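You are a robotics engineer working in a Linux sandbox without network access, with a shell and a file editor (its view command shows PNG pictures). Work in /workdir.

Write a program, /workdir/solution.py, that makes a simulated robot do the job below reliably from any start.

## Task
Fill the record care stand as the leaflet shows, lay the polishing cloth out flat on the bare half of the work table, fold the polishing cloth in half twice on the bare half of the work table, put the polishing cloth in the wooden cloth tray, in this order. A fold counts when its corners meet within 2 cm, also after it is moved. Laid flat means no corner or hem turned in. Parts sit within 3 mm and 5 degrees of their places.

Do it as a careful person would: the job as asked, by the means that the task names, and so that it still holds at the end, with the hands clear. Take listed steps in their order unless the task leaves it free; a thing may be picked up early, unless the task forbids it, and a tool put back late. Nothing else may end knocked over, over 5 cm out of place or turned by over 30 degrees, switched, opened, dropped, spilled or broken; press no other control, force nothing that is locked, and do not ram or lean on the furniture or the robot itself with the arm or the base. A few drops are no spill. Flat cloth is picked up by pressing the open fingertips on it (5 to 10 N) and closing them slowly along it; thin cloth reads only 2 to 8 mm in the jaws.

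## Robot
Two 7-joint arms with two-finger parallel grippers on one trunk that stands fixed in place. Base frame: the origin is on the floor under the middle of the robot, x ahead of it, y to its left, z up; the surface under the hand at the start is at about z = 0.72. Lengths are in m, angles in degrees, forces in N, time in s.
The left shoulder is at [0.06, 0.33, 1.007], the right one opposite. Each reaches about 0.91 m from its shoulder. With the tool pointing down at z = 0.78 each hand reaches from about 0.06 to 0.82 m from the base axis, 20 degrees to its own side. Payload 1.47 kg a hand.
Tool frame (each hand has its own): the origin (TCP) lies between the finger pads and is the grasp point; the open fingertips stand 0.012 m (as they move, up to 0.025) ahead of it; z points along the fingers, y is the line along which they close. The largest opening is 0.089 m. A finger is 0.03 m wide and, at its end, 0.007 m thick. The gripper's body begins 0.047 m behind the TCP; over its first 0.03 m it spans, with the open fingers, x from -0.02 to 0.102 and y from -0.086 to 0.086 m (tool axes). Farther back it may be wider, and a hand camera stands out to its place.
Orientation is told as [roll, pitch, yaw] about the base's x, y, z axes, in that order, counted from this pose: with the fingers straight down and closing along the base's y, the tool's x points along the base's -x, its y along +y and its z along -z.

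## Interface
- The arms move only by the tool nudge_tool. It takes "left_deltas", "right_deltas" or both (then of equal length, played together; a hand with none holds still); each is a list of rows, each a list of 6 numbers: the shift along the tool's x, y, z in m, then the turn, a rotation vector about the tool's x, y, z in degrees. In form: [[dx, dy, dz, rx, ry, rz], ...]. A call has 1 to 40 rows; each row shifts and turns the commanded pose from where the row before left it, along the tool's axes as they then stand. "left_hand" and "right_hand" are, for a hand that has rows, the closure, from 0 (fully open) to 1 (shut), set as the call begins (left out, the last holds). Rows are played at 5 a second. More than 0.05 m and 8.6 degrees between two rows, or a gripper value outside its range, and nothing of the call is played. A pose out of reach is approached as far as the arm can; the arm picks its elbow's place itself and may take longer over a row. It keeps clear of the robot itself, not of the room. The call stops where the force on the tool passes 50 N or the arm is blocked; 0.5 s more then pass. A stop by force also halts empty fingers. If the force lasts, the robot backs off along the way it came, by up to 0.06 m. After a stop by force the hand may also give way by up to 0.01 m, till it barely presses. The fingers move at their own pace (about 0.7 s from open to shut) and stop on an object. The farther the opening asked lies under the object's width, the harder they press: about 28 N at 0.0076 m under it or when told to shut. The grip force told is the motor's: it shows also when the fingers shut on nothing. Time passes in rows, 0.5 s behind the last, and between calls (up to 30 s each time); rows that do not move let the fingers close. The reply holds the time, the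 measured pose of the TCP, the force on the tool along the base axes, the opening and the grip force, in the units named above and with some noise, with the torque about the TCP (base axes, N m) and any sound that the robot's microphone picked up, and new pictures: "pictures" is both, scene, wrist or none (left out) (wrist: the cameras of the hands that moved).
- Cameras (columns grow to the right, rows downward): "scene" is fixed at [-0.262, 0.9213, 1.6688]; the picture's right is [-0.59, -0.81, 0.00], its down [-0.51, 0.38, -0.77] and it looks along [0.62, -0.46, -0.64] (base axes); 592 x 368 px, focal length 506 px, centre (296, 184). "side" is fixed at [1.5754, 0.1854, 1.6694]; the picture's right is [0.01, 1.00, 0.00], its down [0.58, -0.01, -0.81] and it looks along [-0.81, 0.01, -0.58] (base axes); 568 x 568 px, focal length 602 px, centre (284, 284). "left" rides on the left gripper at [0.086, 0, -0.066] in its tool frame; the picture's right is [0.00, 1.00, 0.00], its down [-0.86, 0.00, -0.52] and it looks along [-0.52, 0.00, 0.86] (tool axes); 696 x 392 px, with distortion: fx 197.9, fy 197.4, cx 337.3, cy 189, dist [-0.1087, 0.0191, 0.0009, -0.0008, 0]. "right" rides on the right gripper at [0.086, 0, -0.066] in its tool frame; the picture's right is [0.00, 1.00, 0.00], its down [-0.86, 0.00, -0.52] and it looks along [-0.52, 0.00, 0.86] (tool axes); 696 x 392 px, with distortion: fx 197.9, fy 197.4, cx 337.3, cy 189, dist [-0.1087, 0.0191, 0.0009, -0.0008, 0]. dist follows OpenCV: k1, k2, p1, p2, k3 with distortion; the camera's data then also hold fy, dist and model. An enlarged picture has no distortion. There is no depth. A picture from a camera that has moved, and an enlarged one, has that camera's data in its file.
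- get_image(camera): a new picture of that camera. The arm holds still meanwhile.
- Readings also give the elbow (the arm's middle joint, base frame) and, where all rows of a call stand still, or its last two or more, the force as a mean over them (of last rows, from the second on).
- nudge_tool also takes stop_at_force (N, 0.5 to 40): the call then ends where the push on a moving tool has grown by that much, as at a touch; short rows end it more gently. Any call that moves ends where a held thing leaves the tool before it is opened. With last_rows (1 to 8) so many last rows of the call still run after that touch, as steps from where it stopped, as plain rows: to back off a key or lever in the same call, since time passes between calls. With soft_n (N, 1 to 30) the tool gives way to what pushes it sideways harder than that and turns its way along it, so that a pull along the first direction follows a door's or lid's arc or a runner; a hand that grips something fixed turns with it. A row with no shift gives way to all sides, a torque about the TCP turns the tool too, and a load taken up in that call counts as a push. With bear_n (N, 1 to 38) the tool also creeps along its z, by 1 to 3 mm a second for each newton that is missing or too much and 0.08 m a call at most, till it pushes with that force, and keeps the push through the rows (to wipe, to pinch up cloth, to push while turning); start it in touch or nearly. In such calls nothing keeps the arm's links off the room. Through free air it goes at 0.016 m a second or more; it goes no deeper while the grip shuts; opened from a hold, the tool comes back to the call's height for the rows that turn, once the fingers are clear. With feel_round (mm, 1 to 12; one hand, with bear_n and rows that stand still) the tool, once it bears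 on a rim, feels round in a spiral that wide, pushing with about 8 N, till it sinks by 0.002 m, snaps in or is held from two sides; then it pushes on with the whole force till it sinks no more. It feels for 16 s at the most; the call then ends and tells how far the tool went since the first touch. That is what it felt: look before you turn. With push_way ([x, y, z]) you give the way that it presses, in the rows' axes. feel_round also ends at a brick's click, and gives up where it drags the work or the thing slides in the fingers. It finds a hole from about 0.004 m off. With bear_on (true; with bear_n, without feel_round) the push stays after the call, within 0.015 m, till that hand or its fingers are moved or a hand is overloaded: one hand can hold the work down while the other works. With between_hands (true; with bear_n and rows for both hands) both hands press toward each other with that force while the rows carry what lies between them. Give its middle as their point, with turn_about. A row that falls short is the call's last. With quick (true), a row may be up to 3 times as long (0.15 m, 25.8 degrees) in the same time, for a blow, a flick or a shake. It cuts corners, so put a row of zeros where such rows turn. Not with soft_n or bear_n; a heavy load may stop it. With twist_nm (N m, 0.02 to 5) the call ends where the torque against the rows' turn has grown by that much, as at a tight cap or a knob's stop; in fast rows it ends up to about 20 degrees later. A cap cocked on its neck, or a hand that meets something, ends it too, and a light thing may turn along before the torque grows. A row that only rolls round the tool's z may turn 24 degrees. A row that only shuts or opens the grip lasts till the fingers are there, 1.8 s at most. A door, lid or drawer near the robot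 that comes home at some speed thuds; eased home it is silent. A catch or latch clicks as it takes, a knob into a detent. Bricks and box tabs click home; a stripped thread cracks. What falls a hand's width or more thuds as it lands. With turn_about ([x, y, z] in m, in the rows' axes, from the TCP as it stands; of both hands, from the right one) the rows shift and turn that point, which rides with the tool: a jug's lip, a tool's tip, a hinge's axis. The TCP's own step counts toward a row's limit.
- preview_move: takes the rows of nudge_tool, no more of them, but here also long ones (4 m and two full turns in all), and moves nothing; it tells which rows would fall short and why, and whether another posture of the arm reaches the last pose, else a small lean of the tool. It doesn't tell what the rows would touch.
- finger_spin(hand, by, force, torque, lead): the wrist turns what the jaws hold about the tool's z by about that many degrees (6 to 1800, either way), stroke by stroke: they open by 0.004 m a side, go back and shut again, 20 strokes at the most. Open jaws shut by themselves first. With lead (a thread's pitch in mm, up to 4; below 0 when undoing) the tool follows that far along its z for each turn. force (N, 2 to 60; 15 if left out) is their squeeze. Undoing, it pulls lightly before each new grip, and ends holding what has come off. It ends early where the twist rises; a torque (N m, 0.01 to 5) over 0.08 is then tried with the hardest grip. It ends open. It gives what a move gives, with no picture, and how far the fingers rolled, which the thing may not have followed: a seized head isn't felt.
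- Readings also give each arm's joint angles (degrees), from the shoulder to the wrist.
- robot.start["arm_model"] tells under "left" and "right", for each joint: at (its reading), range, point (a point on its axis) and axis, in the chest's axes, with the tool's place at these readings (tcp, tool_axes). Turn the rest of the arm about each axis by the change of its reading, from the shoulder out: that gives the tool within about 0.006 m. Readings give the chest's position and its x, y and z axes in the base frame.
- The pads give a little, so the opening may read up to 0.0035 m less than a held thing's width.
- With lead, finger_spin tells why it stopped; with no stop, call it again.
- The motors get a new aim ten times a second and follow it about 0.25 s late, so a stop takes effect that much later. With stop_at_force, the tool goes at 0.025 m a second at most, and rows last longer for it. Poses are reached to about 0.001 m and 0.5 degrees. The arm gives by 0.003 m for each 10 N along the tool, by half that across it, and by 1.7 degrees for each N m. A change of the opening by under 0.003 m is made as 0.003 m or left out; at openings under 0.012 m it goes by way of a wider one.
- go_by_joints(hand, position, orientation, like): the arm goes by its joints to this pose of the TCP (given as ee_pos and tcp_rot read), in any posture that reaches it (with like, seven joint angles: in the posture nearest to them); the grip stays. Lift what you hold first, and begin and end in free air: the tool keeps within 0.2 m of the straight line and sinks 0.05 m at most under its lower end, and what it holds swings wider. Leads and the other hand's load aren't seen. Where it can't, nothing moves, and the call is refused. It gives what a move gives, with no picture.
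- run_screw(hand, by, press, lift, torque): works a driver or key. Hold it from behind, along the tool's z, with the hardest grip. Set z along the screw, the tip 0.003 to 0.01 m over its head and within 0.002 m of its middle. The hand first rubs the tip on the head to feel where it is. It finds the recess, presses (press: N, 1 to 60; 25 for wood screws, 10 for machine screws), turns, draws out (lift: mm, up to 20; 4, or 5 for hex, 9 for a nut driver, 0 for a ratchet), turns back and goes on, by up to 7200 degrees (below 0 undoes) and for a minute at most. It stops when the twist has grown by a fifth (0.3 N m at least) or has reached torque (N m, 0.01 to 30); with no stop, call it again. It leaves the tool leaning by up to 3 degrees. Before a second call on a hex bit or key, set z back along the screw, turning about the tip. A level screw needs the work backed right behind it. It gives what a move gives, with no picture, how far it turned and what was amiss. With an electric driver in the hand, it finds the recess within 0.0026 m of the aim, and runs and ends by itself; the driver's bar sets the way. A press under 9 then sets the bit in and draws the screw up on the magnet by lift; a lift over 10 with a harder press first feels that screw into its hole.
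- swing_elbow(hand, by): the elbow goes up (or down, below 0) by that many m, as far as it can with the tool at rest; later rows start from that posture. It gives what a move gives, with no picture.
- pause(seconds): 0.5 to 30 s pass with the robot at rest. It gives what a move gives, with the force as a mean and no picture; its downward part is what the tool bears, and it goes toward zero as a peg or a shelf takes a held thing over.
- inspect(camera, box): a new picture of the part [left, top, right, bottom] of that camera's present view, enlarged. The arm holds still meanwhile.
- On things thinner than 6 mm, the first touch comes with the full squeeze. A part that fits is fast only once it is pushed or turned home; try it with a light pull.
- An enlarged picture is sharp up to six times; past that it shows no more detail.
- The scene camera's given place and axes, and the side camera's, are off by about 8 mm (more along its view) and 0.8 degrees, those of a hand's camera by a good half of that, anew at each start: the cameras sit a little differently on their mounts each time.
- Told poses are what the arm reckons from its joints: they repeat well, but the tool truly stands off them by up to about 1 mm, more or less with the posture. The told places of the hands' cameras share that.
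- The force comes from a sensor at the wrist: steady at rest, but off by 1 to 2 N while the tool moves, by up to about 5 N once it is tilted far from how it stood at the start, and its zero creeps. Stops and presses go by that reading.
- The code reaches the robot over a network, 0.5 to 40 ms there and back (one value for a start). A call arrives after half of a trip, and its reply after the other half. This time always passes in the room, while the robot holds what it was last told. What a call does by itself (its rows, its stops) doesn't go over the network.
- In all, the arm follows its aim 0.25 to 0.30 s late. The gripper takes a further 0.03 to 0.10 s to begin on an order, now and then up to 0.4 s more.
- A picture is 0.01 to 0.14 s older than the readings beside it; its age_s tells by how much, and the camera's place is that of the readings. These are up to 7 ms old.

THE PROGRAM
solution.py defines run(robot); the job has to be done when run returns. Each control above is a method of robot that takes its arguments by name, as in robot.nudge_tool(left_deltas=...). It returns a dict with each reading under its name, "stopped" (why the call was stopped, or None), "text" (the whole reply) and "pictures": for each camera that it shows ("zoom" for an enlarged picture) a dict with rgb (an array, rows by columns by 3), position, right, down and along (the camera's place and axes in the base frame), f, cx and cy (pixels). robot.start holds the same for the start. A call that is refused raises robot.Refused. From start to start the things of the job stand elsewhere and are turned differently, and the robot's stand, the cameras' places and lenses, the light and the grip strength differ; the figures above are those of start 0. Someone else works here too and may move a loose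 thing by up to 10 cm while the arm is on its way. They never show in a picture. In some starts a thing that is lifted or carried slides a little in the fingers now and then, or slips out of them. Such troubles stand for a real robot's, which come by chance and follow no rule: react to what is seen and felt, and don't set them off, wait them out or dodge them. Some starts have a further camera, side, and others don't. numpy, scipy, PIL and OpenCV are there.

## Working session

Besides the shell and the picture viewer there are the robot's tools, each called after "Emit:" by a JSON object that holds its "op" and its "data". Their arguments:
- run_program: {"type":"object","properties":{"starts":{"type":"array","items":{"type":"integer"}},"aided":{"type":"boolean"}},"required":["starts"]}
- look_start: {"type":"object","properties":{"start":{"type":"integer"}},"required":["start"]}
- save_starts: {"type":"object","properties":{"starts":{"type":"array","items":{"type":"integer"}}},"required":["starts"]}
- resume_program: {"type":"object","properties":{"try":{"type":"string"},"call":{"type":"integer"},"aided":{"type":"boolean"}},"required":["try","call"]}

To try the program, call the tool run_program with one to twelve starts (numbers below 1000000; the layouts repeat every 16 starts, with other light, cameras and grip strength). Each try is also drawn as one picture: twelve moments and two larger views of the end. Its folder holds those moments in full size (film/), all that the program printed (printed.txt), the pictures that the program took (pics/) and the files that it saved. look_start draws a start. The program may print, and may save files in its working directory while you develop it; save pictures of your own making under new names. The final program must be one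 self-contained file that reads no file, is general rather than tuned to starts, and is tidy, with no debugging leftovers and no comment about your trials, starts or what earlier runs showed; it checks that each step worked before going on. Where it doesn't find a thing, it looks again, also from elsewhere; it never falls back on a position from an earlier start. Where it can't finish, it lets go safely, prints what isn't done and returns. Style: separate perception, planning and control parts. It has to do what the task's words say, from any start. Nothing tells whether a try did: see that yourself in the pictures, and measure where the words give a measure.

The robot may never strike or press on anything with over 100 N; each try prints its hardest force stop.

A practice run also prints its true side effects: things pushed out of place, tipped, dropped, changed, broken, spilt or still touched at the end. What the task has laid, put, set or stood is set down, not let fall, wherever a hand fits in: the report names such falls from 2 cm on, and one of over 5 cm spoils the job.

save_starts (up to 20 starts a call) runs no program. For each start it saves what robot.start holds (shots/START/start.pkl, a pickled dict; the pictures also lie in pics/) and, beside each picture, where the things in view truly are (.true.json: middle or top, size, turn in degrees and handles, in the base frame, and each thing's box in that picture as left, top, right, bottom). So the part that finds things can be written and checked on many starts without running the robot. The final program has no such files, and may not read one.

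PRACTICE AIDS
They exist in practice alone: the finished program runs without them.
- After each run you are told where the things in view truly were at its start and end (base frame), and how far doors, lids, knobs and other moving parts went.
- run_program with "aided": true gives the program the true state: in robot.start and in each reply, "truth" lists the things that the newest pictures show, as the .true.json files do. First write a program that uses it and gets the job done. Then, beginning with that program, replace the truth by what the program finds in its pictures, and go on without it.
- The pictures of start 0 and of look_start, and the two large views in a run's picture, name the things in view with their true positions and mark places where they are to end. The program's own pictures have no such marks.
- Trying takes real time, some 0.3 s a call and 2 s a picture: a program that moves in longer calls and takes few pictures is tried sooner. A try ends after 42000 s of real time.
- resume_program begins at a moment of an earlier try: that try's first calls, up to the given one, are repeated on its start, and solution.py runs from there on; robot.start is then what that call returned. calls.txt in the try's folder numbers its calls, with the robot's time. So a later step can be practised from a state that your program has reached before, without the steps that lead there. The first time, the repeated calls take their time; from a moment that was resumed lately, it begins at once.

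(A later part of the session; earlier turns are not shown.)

View /workdir/v/a.png

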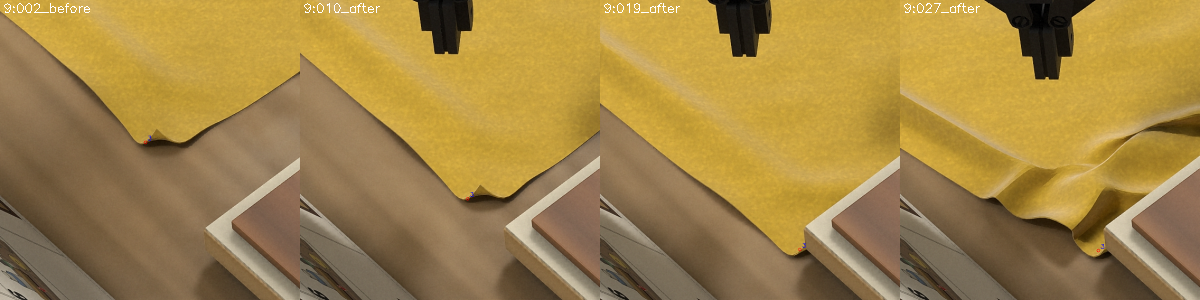

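```bash
cd /workdir && ls && wc -l src/*.py && cat src/a_head.py src/b_geometry.py src/b_things.py
```

```text
__pycache__
build.py
cache
cal_test.py
col.py
colstat.py
dbg.py
dev.py
dims.json
dims.py
e1.py
e_flat.py
kin.py
last.py
lg.sh
lib.py
mont.py
ortho.py
pics
runs
shots
show.py
solution.py
src
start0
summ.py
t.py
t2.py
v
xp.py
   13 src/a_head.py
  204 src/b_geometry.py
  113 src/b_things.py
  296 src/c_edges.py
  119 src/e_plan.py
  100 src/g_control.py
  289 src/h_stand.py
    5 src/z_run.py
 1139 total
"""Fill the record care stand, then lay the polishing cloth flat, fold it twice and put it in its tray.

The file has five parts: geometry, what is known of the things, perception, planning and control,
followed by the steps of the job. Lengths are in m and angles in degrees unless a comment says otherwise.
"""

from dataclasses import dataclass

import cv2
import numpy as np
from scipy import ndimage
from scipy.spatial.transform import Rotation

# ======================================================================================
# Geometry
# ======================================================================================

UP = np.array([0.0, 0.0, 1.0])
FINGERS_DOWN = np.diag([-1.0, 1.0, -1.0])


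def turned(vector):
    """Rotation matrix of a rotation vector in radians."""
    return cv2.Rodrigues(np.asarray(vector, float))[0]


def about_up(degrees):
    return turned(UP * np.radians(degrees))


def tool_axes(roll=0.0, pitch=0.0, yaw=0.0):
    """The tool's axes (columns, base frame) for an orientation as the robot tells it."""
    return Rotation.from_euler("xyz", [roll, pitch, yaw], degrees=True).as_matrix() @ FINGERS_DOWN


def heading(vector):
    return float(np.degrees(np.arctan2(vector[1], vector[0])))


def wrapped(degrees, period=360.0):
    return (degrees + period / 2) % period - period / 2


def unit(vector):
    vector = np.asarray(vector, float)
    return vector / np.maximum(np.linalg.norm(vector, axis=-1, keepdims=True), 1e-12)


def at_height(point, z):
    return np.array([point[0], point[1], z], float)


def apart(a, b):
    """Level distance between two points."""
    return float(np.hypot(a[0] - b[0], a[1] - b[1]))


def circle(count):
    """So many level unit vectors, evenly spread."""
    angle = np.linspace(0, 2 * np.pi, count, endpoint=False)
    return np.c_[np.cos(angle), np.sin(angle), np.zeros(count)]


def around(point, half, height=0.0):
    """The corners of a level square about a point, and of the same square higher up."""
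    return np.array([point + np.array([x, y, z]) for x in (-half, half) for y in (-half, half) for z in (0, height)])


class Shape:
    """A rigid thing in its own frame, with z up from its foot. All sizes are given in mm.

    cylinders (x, y, radius, z0, z1) and boxes (x0, x1, y0, y1, z0, z1) are its bulk. The outlines of the
    cylinders, the circles in rims (x, y, radius, z) and the level rectangles in frames (x0, x1, y0, y1, z)
    are the edges that a camera sees. spots gives, for each of its colours (the main one first), circles
    (x, y, radius, z) of that colour."""

    def __init__(self, cylinders=(), boxes=(), rims=(), frames=(), spots=None):
        self.cylinders = np.array(cylinders, float).reshape(-1, 5) / 1000
        self.boxes = np.array(boxes, float).reshape(-1, 6) / 1000
        self.rims = np.array(rims, float).reshape(-1, 4) / 1000
        self.frames = np.array(frames, float).reshape(-1, 5) / 1000
        self.spots = {colour: np.vstack([[x, y, z] + radius * circle(12 if radius else 2) for x, y, radius, z in circles]) / 1000
                      for colour, circles in (spots or {}).items()}
        self.height = max([*self.cylinders[:, 4], *self.boxes[:, 5]])

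    def edges(self, eye):
        """Points on the edges as seen from eye, and the edges' directions there."""
        points, ways = [], []
        for x, y, radius, z in self.rims:
            ring = circle(36 if radius > 0.006 else 12)
            points.append([x, y, z] + radius * ring)
            ways.append(np.cross(UP, ring))
        for x, y, radius, z0, z1 in self.cylinders:
            towards = np.arctan2(eye[1] - y, eye[0] - x)
            spread = np.arccos(min(radius / max(apart(eye, (x, y)), 1e-6), 1.0))
            heights = np.linspace(z0, z1, 14 if z1 - z0 > 0.03 else 7)[1:-1]
            for angle in (towards - spread, towards + spread):
                points.append(np.c_[np.tile([x + radius * np.cos(angle), y + radius * np.sin(angle)], (len(heights), 1)), heights])
                ways.append(np.tile(UP, (len(heights), 1)))
        for x0, x1, y0, y1, z in self.frames:
            corners = np.array([[x0, y0, z], [x1, y0, z], [x1, y1, z], [x0, y1, z]])
            for a, b in zip(corners, np.roll(corners, -1, axis=0)):
                share = np.linspace(0.12, 0.88, 32 if apart(a, b) > 0.1 else 16)[:, None]
                points.append(a + share * (b - a))
                ways.append(np.tile(unit(b - a), (len(share), 1)))
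        return np.vstack(points), np.vstack(ways)

    def skin(self, spacing=0.006):
        """Points spread over the surface of the bulk."""
        def steps(low, high):
            return np.linspace(low, high, 2 + int((high - low) / spacing))

        points = []
        for x, y, radius, z0, z1 in self.cylinders:
            points += [[x, y, z] + radius * circle(4 + int(2 * np.pi * radius / spacing)) for z in steps(z0, z1)]
        for box in self.boxes:
            grid = np.stack(np.meshgrid(*map(steps, box[0::2], box[1::2])), axis=-1).reshape(-1, 3)
            points.append(grid[((grid == box[0::2]) | (grid == box[1::2])).any(axis=1)])
        return np.vstack(points)

    def distance(self, points):
        """Distance of each point from the bulk, below zero inside it."""
        gaps = []
        for x, y, radius, z0, z1 in self.cylinders:
            gaps.append(np.c_[np.hypot(points[:, 0] - x, points[:, 1] - y) - radius,
                              np.maximum(z0 - points[:, 2], points[:, 2] - z1)])
        for box in self.boxes:
            gaps.append(np.maximum(box[0::2] - points, points - box[1::2]))
        return np.min([np.linalg.norm(np.maximum(g, 0), axis=1) + np.minimum(g.max(axis=1), 0) for g in gaps], axis=0)

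    def hides(self, points, eye, margin):
        """Whether the bulk, grown by margin, lies between each point and the eye."""
        ray = eye - points
        ray = np.where(np.abs(ray) < 1e-9, 1e-9, ray)
        hidden = np.zeros(len(points), bool)
        for x, y, radius, z0, z1 in self.cylinders:
            ends = (np.array([[z0 - margin], [z1 + margin]]) - points[:, 2]) / ray[:, 2]
            first, last = np.maximum(ends.min(axis=0), 0), np.minimum(ends.max(axis=0), 1)
            offset = points[:, :2] - [x, y]
            nearest = np.clip(-(offset * ray[:, :2]).sum(axis=1) / (ray[:, :2] ** 2).sum(axis=1), first, last)
            hidden |= (first < last) & (np.linalg.norm(offset + nearest[:, None] * ray[:, :2], axis=1) < radius + margin)
        for box in self.boxes:
            low, high = (box[0::2] - margin - points) / ray, (box[1::2] + margin - points) / ray
            hidden |= np.maximum(np.minimum(low, high).max(axis=1), 0) < np.minimum(np.maximum(low, high).min(axis=1), 1)
        return hidden


class Pose:
    """A place (at) and a set of axes (columns)."""

    def __init__(self, at, axes=None):
        self.at = np.array(at, float)
        self.axes = np.eye(3) if axes is None else np.array(axes, float)

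    def world(self, points):
        return self.at + np.asarray(points) @ self.axes.T

    def local(self, points):
        return (np.asarray(points) - self.at) @ self.axes

    def carrying(self, relative):
        """Where something is that has the given pose relative to this one."""
        return Pose(self.world(relative.at), self.axes @ relative.axes)

    def relative(self, other):
        """The other pose as seen from this one."""
        return Pose(self.local(other.at), self.axes.T @ other.axes)

    def inverse(self):
        return self.relative(Pose(np.zeros(3)))

    def shifted(self, shift):
        return Pose(self.at + shift, self.axes)

    def turn_to(self, other):
        """The rotation vector, in this pose's axes and in degrees, that leads to the other's axes."""
        return Rotation.from_matrix(self.axes.T @ other.axes).as_rotvec(degrees=True)

    def toward(self, other, share):
        return Pose(self.at + share * (other.at - self.at), self.axes @ turned(np.radians(share * self.turn_to(other))))


class Body(Pose):
    """A shape at a pose: at is its foot."""

    def __init__(self, shape, at, axes=None):
        super().__init__(at, axes)
        self.shape = shape

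    @property
    def yaw(self):
        return heading(self.axes[:, 0])

    @property
    def tilt(self):
        return float(np.degrees(np.arccos(np.clip(self.axes[2, 2], -1, 1))))

    @property
    def middle(self):
        return self.world(UP * self.shape.height / 2)

    def put(self, pose):
        return Body(self.shape, pose.at, pose.axes)

    def moved(self, change):
        """The body shifted by change[:3] and turned about its middle by change[3:], both in base axes."""
        turn = turned(change[3:])
        return Body(self.shape, self.middle + change[:3] + turn @ (self.at - self.middle), turn @ self.axes)

    def skin(self, spacing=0.006):
        return self.world(self.shape.skin(spacing))

    def distance(self, points):
        return self.shape.distance(self.local(points))

    def hides(self, points, eye, margin):
        return self.shape.hides(self.local(points), self.local(eye), margin)
# ======================================================================================
# What is known of the things: their sizes and colours, and the leaflet's steps
# ======================================================================================

TABLE_Z = 0.72
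TABLE = Body(Shape(boxes=[(0, 2000, -2000, 2000, -50, 0)]), (0, 0, TABLE_Z))

BOARD = Shape(boxes=[(-150, 150, -120, 120, 0, 28)], frames=[(-149.2, 149.2, -119.3, 119.3, 28)])
BOARD_Z = TABLE_Z + BOARD.height

# The stand's x points from the trough to the wells, its y from the pins to the wells.
STAND = Shape(
    cylinders=[(22, -72, 3, 9, 24), (-28, -24, 3, 9, 23.5)],
    boxes=[(-55, 55, -108, 108, 0, 7.5), (2, 55, 5, 108, 0, 24), (-16, 1, 5, 108, 0, 17.5), (-55, -46, 5, 108, 0, 17.5),
           (-46, -16, 5, 10.5, 0, 17.5), (-46, -16, 102.5, 108, 0, 17.5), (-50, -14, -99, -63, 0, 13.8)],
    rims=[(28, 80, 18.8, 23.6), (28, 28, 12.4, 23.6), (-32, -81, 15.8, 13.8), (-32, -81, 19.5, 13.8),
          (22, -72, 2.4, 23.8), (-28, -24, 2.5, 23.2)],
    frames=[(-55, 55, -108.3, 108.3, 7.2), (2, 55, 5, 108, 23.6), (-46.1, -15.9, 10.4, 102.6, 17.3)],
    spots={"walnut": [(10, -40, 12, 8), (30, -90, 10, 8), (-25, -48, 8, 8), (28, 51, 6, 24), (-8, 40, 4, 18)]})
STAND_FLOOR = 0.008

# The room behind the stand is kept free: the leaflet leans there. In the stand's frame.
LEAFLET = Shape(boxes=[(76, 300, -330, 330, -28, 50), (92, 300, -330, 330, 50, 130), (112, 300, -330, 330, 130, 250)])


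@dataclass(frozen=True, eq=False)
class Part:
    """A part of the stand. seat is its place in the stand's frame and depth how far it sinks into or over
    its holder. Each of its holds, the best first, is a width and the fingertips' height above its foot.
    A part that isn't round is taken across its x, at one of the given shifts along its y."""
    name: str
    shape: Shape
    seat: tuple
    depth: float
    holds: tuple
    shifts: tuple = ()

    @property
    def is_round(self):
        return not self.shifts


PARTS = (
    Part("record wash bottle",
         Shape(cylinders=[(0, 0, 17.9, 0, 75), (0, 0, 10.1, 81, 105)],
               rims=[(0, 0, 17.85, 0.5), (0, 0, 17.9, 20), (0, 0, 17.9, 65.7), (0, 0, 10.1, 81), (0, 0, 10.1, 104)],
               spots={"blue": [(0, 0, 14.5, 79), (0, 0, 18, 70), (0, 0, 18, 10)]}),
         seat=(0.028, 0.080), depth=0.016, holds=((0.036, 0.045),)),
    Part("stylus fluid vial",
         Shape(cylinders=[(0, 0, 11.45, 0, 41), (0, 0, 7.9, 46, 64)],
               rims=[(0, 0, 11.45, 0.5), (0, 0, 11.45, 10.2), (0, 0, 11.45, 35), (0, 0, 7.9, 46), (0, 0, 7.9, 62.7)],
               spots={"green": [(0, 0, 9.8, 43.5), (0, 0, 11.5, 38.5), (0, 0, 11.5, 5)]}),
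         seat=(0.028, 0.028), depth=0.016, holds=((0.023, 0.022), (0.023, 0.029), (0.016, 0.047))),
    Part("record weight",
         Shape(cylinders=[(0, 0, 27.5, 0, 14), (0, 0, 15.6, 17.4, 36)],
               rims=[(0, 0, 27.3, 14), (0, 0, 15.6, 17.4), (0, 0, 15.6, 35)],
               spots={"steel": [(0, 0, 22, 16), (0, 0, 10, 36), (0, 0, 4, 36)]}),
         seat=(0.022, -0.072), depth=0.016, holds=((0.032, 0.020),)),
    Part("single adaptor",
         Shape(cylinders=[(0, 0, 18.85, 0, 12.6)],
               rims=[(0, 0, 18.85, 0), (0, 0, 18.85, 12.6), (0, 0, 3.45, 12.6), (0, 0, 3.45, 0)],
               spots={"yellow": [(0, 0, 15, 13), (0, 0, 8, 13), (0, 0, 15, 0), (0, 0, 8, 0)]}),
         seat=(-0.028, -0.024), depth=0.016, holds=((0.038, 0.003),)),
    Part("velvet record brush",
         Shape(boxes=[(-13.6, 13.6, -44.4, 44.4, 0, 29.5)],
               frames=[(-13.2, 13.2, -44, 44, 0.6), (-13.3, 13.3, -44.1, 44.1, 9.8), (-13.1, 13.1, -44.2, 44.2, 29.1)],
               spots={"beech": [(0, -34, 7, 30), (0, 0, 8, 30), (0, 34, 7, 30)],
                      "velvet": [(x, y, 0, 5) for x in (-8, 0, 8) for y in (-44.2, 44.2)]}),
         seat=(-0.031, 0.0565), depth=0.010, holds=((0.028, 0.014), (0.028, 0.018)),
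         shifts=(0, -0.008, 0.008, -0.016, 0.016, -0.022, 0.022)),
    Part("bubble level",
         Shape(cylinders=[(0, 0, 14.7, 0, 17.8)],
               rims=[(0, 0, 14.6, 0.5), (0, 0, 13.1, 18), (0, 0, 4.8, 18)],
               spots={"lime": [(0, 0, 10.5, 18), (0, 0, 8, 18)]}),
         seat=(-0.032, -0.081), depth=0.006, holds=((0.030, 0.0085),)),
)

CREAM = np.array([1.0, 0.955, 0.845])

# Green over red and blue over red of each colour, once the board's top is balanced to CREAM.
COLOURS = {
    "blue": ((1.1, 9.0), (1.35, 9.0)),
    "green": ((1.3, 9.0), (0.5, 2.2)),
    "lime": ((1.02, 1.3), (0.0, 0.58)),
    "yellow": ((0.70, 0.99), (0.0, 0.38)),
    "steel": ((0.92, 1.12), (0.895, 1.3)),
    "beech": ((0.80, 0.90), (0.53, 0.71)),
    "velvet": ((0.1, 0.62), (0.2, 0.9)),
    "walnut": ((0.58, 0.755), (0.30, 0.60)),
}

WIDEST_GAP = 0.089
SHOULDERS = {"left": np.array([0.06, 0.33, 1.007]), "right": np.array([0.06, -0.33, 1.007])}
SIDES = {"left": 1.0, "right": -1.0}
HAND_CAMERA = Pose([0.086, 0.0, -0.066], np.c_[[0, 1, 0], [-0.855, 0, -0.518], [-0.518, 0, 0.855]])


def fingertip_reach(gap):
    """Tool z of the fingertips at an opening: the fingers swing on links and reach farther as they shut."""
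    return float(np.sqrt(0.055 ** 2 - (gap / 2 - 0.009) ** 2) - 0.030)


def hand_shape(gap, whole=True):
    """The gripper in the tool's frame: fingers, links and body, and if whole also camera, cable box and wrist."""
    tip, half, links = 1000 * fingertip_reach(gap), 500 * gap, 58 + 310 * gap
    boxes = [(-8, 8, -links, links, -80, -48), (-26, 26, -52, 52, -110, -47)]
    for low, high, wide, thick in ((0, 9, 16, 9), (9, 22, 16, 16), (22, 39, 16, 23), (39, 50, 11, 30), (50, 72, 10, 35)):
        boxes += [(-wide, wide, half, half + thick, tip - high, tip - low),
                  (-wide, wide, -half - thick, -half, tip - high, tip - low)]
    if not whole:
        return Shape(boxes=boxes)
    return Shape(boxes=[*boxes, (68, 110, -17, 17, -102, -46), (30, 80, -10, 10, -130, -90), (-60, -30, -18, 18, -135, -85)],
                 cylinders=[(0, 0, 50, -260, -110)])
```

```bash
cd /workdir && cat src/c_edges.py
```

```text
# ======================================================================================
# Perception: cameras and the fit of known shapes to the edges in pictures
# ======================================================================================

class Camera:
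    """What has been learnt of a camera: how far it sits off its told place and axes (a shift and a rotation
    vector in its own axes), and the gains that take out its colour cast."""

    def __init__(self):
        self.mount = np.zeros(6)
        self.gains = np.ones(3, np.float32)


class View:
    """An undistorted picture with the camera that took it. screens are bodies that block its sight."""

    def __init__(self, picture, camera, screens=()):
        self.rgb = np.asarray(picture["rgb"], np.float32)
        self.tones = cv2.GaussianBlur(np.log(self.rgb + 25.0), (0, 0), 0.8)
        self.focal = float(picture["f"])
        self.centre = np.array([picture["cx"], picture["cy"]], float) - 0.5
        self.told_eye = np.array(picture["position"], float)
        self.told_axes = np.c_[picture["right"], picture["down"], picture["along"]].astype(float)
        self.camera = camera
        self.screens = list(screens)
        self.masks = {}

    def pose(self, mount=None):
        mount = self.camera.mount if mount is None else mount
        return self.told_eye + self.told_axes @ mount[:3], self.told_axes @ turned(mount[3:])

    @property
    def eye(self):
        return self.pose()[0]

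    def project(self, points, mount=None):
        eye, axes = self.pose(mount)
        seen = (np.asarray(points) - eye) @ axes
        return self.centre + self.focal * seen[..., :2] / np.maximum(seen[..., 2:], 1e-3)

    def on_plane(self, pixels, z):
        eye, axes = self.pose()
        pixels = np.atleast_2d(pixels)
        rays = np.c_[(pixels - self.centre) / self.focal, np.ones(len(pixels))] @ axes.T
        return eye + rays * ((z - eye[2]) / np.minimum(rays[:, 2], -1e-3))[:, None]

    def shows(self, points, others=(), border=4):
        """Whether each point is in the picture and not behind the fingers or one of the other bodies."""
        pixels = self.project(points)
        visible = ((pixels > border) & (pixels < np.array(self.rgb.shape[1::-1]) - 1 - border)).all(axis=1)
        for screen in self.screens:
            visible &= ~screen.hides(points, self.eye, 0.001)
        for body in others:
            visible &= ~body.hides(points, self.eye, -0.0007)
        return visible

    def ratios(self):
        """Green over red and blue over red at each pixel."""
        colours = cv2.GaussianBlur(self.rgb, (0, 0), 1.0) * self.camera.gains + 1.0
        return colours[..., 1] / colours[..., 0], colours[..., 2] / colours[..., 0]

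    def mask(self, colour):
        if colour not in self.masks:
            inside = [(ratio > low) & (ratio < high) for ratio, (low, high) in zip(self.ratios(), COLOURS[colour])]
            self.masks[colour] = (inside[0] & inside[1]).astype(np.float32)
        return self.masks[colour]

    def edge_tensor(self, blur):
        """The products of the colour slopes across and down the picture, averaged over blur pixels."""
        across, down = (cv2.Sobel(self.tones, cv2.CV_32F, *order, scale=1 / 8) for order in ((1, 0), (0, 1)))
        tensor = np.dstack([(a * b).sum(axis=2) for a, b in ((across, across), (across, down), (down, down))])
        tensor /= (tensor[..., :1] + tensor[..., 2:] + 0.04 ** 2)
        return cv2.GaussianBlur(tensor, (0, 0), blur) * max(1.0, blur / 1.2)


def sample(image, pixels):
    """The image's values at an array of pixel places (rows, columns, 2); zero outside it."""
    pixels = np.asarray(pixels, np.float32)
    return cv2.remap(image, pixels[..., 0], pixels[..., 1], cv2.INTER_LINEAR)


def visible_edges(view, body, others):
    """The body's edge points (in its own frame) that the view shows, and the edges' directions in the picture."""
    points, ways = body.shape.edges(body.local(view.eye))
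    visible = view.shows(body.world(points), [body, *others])
    points, ways = points[visible], ways[visible]
    return points, unit(view.project(body.world(points + 1e-4 * ways)) - view.project(body.world(points)))


class EdgeMatches:
    """The visible edge points of a body in a view, each with the picture edge found next to it."""

    def __init__(self, view, body, others, search):
        self.view = view
        self.points, along = visible_edges(view, body, others)
        self.normals = np.c_[-along[:, 1], along[:, 0]]
        pixels = view.project(body.world(self.points))
        self.found, self.weights = pixels, np.zeros(len(pixels))
        if len(pixels) == 0:
            return
        scale = view.focal / np.linalg.norm(body.world(self.points) - view.eye, axis=1)
        reach = np.maximum(search * scale, 2.0)
        steps = np.arange(-np.ceil(reach.max()) - 1, np.ceil(reach.max()) + 1.1, 0.5)
        across = pixels[:, None] + steps[None, :, None] * self.normals[:, None]
        profile = sum(sample(view.tones, across + side * along[:, None]) for side in (-1.5, 0, 1.5)) / 3
        slope = np.linalg.norm(profile[:, 2:] - profile[:, :-2], axis=2)
        inner, steps = slope[:, 1:-1], steps[2:-2]
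        peak = (inner >= slope[:, :-2]) & (inner > slope[:, 2:]) & (np.abs(steps) <= reach[:, None])
        merit = peak * np.sqrt(np.minimum(inner, 0.25)) * np.exp(-0.5 * (steps / reach[:, None]) ** 2)
        best, rows = merit.argmax(axis=1), np.arange(len(pixels))
        before, top, after = (slope[rows, best + k] for k in range(3))
        offset = steps[best] + 0.25 * (before - after) / np.minimum(before - 2 * top + after, -1e-9)
        self.weights = (merit[rows, best] > 0) * np.clip((top - 0.015) / 0.06, 0, 1)
        self.found = pixels + np.where(self.weights > 0, offset, 0)[:, None] * self.normals

    def misses(self, body, mount=None):
        """How many pixels each edge point lies off its picture edge."""
        return ((self.view.project(body.world(self.points), mount) - self.found) * self.normals).sum(axis=1)


def solve(residuals, spread, scale):
    """Robust least squares. spread is how far each unknown is expected to move (zero holds it),
    and residuals(change) gives misses and their weights; misses far beyond scale count for little."""
    free = np.flatnonzero(spread)
    change = np.zeros(len(spread))
    base, weights = residuals(change)
    nudges = 1e-3 * np.diag(spread)[free]
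    jacobian = np.array([(residuals(nudge)[0] - base) / 1e-3 for nudge in nudges]).T
    steps = np.zeros(len(free))
    for soften in (8, 4, 2, 1, 1, 1):
        trust = weights / (1 + ((base + jacobian @ steps) / (soften * scale)) ** 2)
        steps = -np.linalg.solve(jacobian.T @ (trust[:, None] * jacobian) + 4 * np.eye(len(free)), jacobian.T @ (trust * base))
    change[free] = steps * spread[free]
    return change


LEVEL_SPREAD = np.array([0.005, 0.005, 0, 0, 0, 0.05])
FREE_SPREAD = np.array([0.005, 0.005, 0.005, 0.02, 0.02, 0.05])
MOUNT_SPREAD = np.array([0.004, 0.004, 0.004, 0.006, 0.006, 0.006])


def fit(body, view, others=(), spread=LEVEL_SPREAD, searches=(0.003, 0.003, 0.002, 0.0012, 0.001)):
    """The body, moved so that its edges meet those in the view."""
    for search in searches:
        match = EdgeMatches(view, body, others, search)
        if match.weights.sum() < 6:
            break
        body = body.moved(solve(lambda change: (match.misses(body.moved(change)), match.weights), spread, 0.7))
    return body


def calibrate(sightings, bodies):
    """Finds the mount of a camera along with the level places of some bodies, and returns the bodies.
    Each sighting is a view and the bodies as they fit that view alone."""
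    camera = sightings[0][0].camera
    matches = [(k, EdgeMatches(view, body, [*seen[:k], *seen[k + 1:]], 0.001))
               for view, seen in sightings for k, body in enumerate(seen)]
    weights = np.r_[np.concatenate([match.weights for _, match in matches]), np.ones(6)]

    def shifted(change):
        return [body.moved(step) for body, step in zip(bodies, change[6:].reshape(-1, 6))]

    def residuals(change):
        mount, moved = camera.mount + change[:6], shifted(change)
        return np.concatenate([*(match.misses(moved[k], mount) for k, match in matches), 0.5 * mount / MOUNT_SPREAD]), weights

    for scale in (8, 3, 1, 0.7, 0.7):
        change = solve(residuals, np.r_[MOUNT_SPREAD, np.tile(LEVEL_SPREAD, len(bodies))], scale)
        camera.mount, bodies = camera.mount + change[:6], shifted(change)
    return bodies


def evidence(view, body, others=()):
    """From 0 to 1, how well the view bears out the body: the share of its edges that are there, lessened
    where its colour isn't. Zero where too little of it is in sight."""
    match = EdgeMatches(view, body, others, 0.001)
    if len(match.points) < 30:
        return 0.0
    near = max(1.0, 0.0006 * view.focal / np.linalg.norm(body.at - view.eye))
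    edges = float(np.mean(match.weights * (np.abs(match.misses(body)) < near)))
    return edges * float(colour_agreement(view, body, np.zeros((1, 1, 3)), lambda spots: view.shows(spots, [body, *others]))[0])


def colour_agreement(view, body, shifts, in_sight):
    """From 0 to 1 for each shift of the body, how well the view has its colours at the spots that are in sight."""
    agreement = np.ones(len(shifts))
    for rank, (colour, spots) in enumerate(body.shape.spots.items()):
        spots = body.world(spots)
        spots = spots[in_sight(spots)]
        share = sample(view.mask(colour), view.project(spots + shifts)).mean(axis=1) if len(spots) > 3 else 0.25
        agreement *= np.clip(share / 0.55, 0.8 if rank else 0.0, 1.0)
    return agreement


def likely_places(view, guesses, reach, step, count):
    """The best few of the bodies that come from shifting the guesses by up to reach over a level grid."""
    offsets = np.arange(-reach, reach + step / 2, step)
    grid = np.stack(np.meshgrid(offsets, offsets, [0.0], indexing="ij"), axis=-1).reshape(-1, 1, 3)
    shape = guesses[0].shape
    tensor = view.edge_tensor(max(0.8, 0.45 * step * view.focal / np.linalg.norm(guesses[0].at - view.eye)))
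    scores = np.zeros((len(guesses), len(grid)))
    for guess, score in zip(guesses, scores):
        points, ways = shape.edges(guess.local(view.eye))
        unhidden = np.flatnonzero(~guess.hides(guess.world(points), view.eye, -0.0007))
        unhidden = unhidden[::1 + len(unhidden) // 120]
        points, ways = guess.world(points[unhidden]), ways[unhidden] @ guess.axes.T
        tinted = colour_agreement(view, guess, grid, lambda spots: ~guess.hides(spots, view.eye, -0.0007))
        worth = np.flatnonzero(tinted > 0.3)
        if len(worth):
            pixels = view.project(points + grid[worth])
            u, v = np.moveaxis(unit(view.project(points + 1e-4 * ways + grid[worth]) - pixels), -1, 0)
            xx, xy, yy = np.moveaxis(sample(tensor, pixels), -1, 0)
            crossing = (v * v - u * u) * (xx - yy) - 4 * u * v * xy
            score[worth] = np.clip(crossing, -0.2, 0.7).mean(axis=1) * tinted[worth]
    places = []
    for _ in range(count):
        k, cell = np.unravel_index(scores.argmax(), scores.shape)
        if scores[k, cell] <= 0.02:
            break
        places.append(Body(shape, guesses[k].at + grid[cell, 0], guesses[k].axes))
        scores[:, np.linalg.norm(grid[:, 0] - grid[cell, 0], axis=1) < 2.1 * step] = 0
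    return places


def joint_evidence(views, body, others=()):
    """The evidence of those views that have most of the body in sight; one view of several counts for less."""
    skin = body.skin(0.02)
    merits = [evidence(view, body, others) for view in views if len(views) == 1 or view.shows(skin, others).mean() > 0.6]
    return sum(merits) / (len(merits) + (0.3 if len(merits) < min(len(views), 2) else 0.0))


def locate(views, guesses, reach, others=(), enough=0.5, spread=LEVEL_SPREAD, possible=None):
    """The body that the views bear out best near any of the guesses, or None. possible tells where it can be."""
    step, count = (0.002, 3) if reach <= 0.03 else (0.004, 6)
    best = None
    for view in views:
        for place in likely_places(view, guesses, reach, step, count):
            body = fit(place, view, others, spread)
            merit = joint_evidence(views, body, others) if possible is None or possible(body) else 0.0
            if merit >= enough:
                best, enough = body, merit
        if best is not None and enough > 0.65:
            break
    return best


def plan_image(view, image, centre, half, step, z):
    """The image as it lies on the level z about centre: rows go along x and columns along y.
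    Also gives the place of each cell."""
    offsets = np.arange(-half, half + step / 2, step)
    places = np.stack(np.meshgrid(centre[0] + offsets, centre[1] + offsets, [z], indexing="ij"), axis=-1)[:, :, 0]
    return sample(image, view.project(places)), places


def find_board(view):
    """The care board, as a bright oblong with a dark one across one end, or None."""
    step = 0.005
    plan, places = plan_image(view, view.tones[..., 2], (0.7, 0.4), 0.5, step, BOARD_Z)
    known = view.shows(places.reshape(-1, 3)).reshape(plan.shape)
    if not known.any():
        return None
    plan = np.where(known, plan, np.median(plan[known])).astype(np.float32)
    offsets = np.arange(-0.19, 0.1901, step)
    cells = np.stack(np.meshgrid(offsets, offsets, [0.0], indexing="ij"), axis=-1)[:, :, 0]
    candidates = []
    for yaw in range(-40, 41, 4):
        x, y, _ = np.moveaxis(cells @ about_up(yaw), -1, 0)
        pattern = (np.abs(x) < 0.15) & (np.abs(y) < 0.12) & ~((np.abs(x - 0.085) < 0.055) & (np.abs(y) < 0.108))
        match = cv2.matchTemplate(plan, pattern.astype(np.float32), cv2.TM_CCOEFF_NORMED)
        row, column = np.unravel_index(match.argmax(), match.shape)
        middle = places[row + len(offsets) // 2, column + len(offsets) // 2]
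        candidates.append((match.max(), Body(BOARD, at_height(middle, TABLE_Z), about_up(yaw))))
    merit, board = max(candidates, key=lambda candidate: candidate[0])
    return board if merit > 0.4 else None


def sight_stand(view, board):
    """The board and the stand on it as they fit this view alone, whatever the camera's mount, or None."""
    guesses = [Body(STAND, board.world([0.085, 0, BOARD.height]), about_up(board.yaw + turn)) for turn in range(-30, 31, 2)]
    stand = locate([view], guesses[12:19], 0.03, (), 0.45, FREE_SPREAD) or locate([view], guesses, 0.13, (), 0.45, FREE_SPREAD)
    if stand is None:
        return None
    return [fit(board, view, [stand], FREE_SPREAD, (0.008, 0.005, 0.003, 0.002, 0.001)), stand]


def balance_colours(view, board):
    """Sets the camera's gains from the bare part of the board's top."""
    spots = board.world([[x, y, BOARD.height] for x in np.arange(-0.14, 0.02, 0.01) for y in np.arange(-0.11, 0.111, 0.01)])
    spots = spots[view.shows(spots)]
    if len(spots) < 50:
        return
    colours = sample(view.rgb, view.project(spots)[None])[0] + 1.0
    pale = colours[:, 2] / colours[:, 0] > np.percentile(colours[:, 2] / colours[:, 0], 35)
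    unclipped = pale & (colours.max(axis=1) < 250)
    colours = colours[unclipped if unclipped.sum() > 15 else pale]
    view.camera.gains = (CREAM / np.median(colours / colours[:, :1], axis=0)).astype(np.float32)
```

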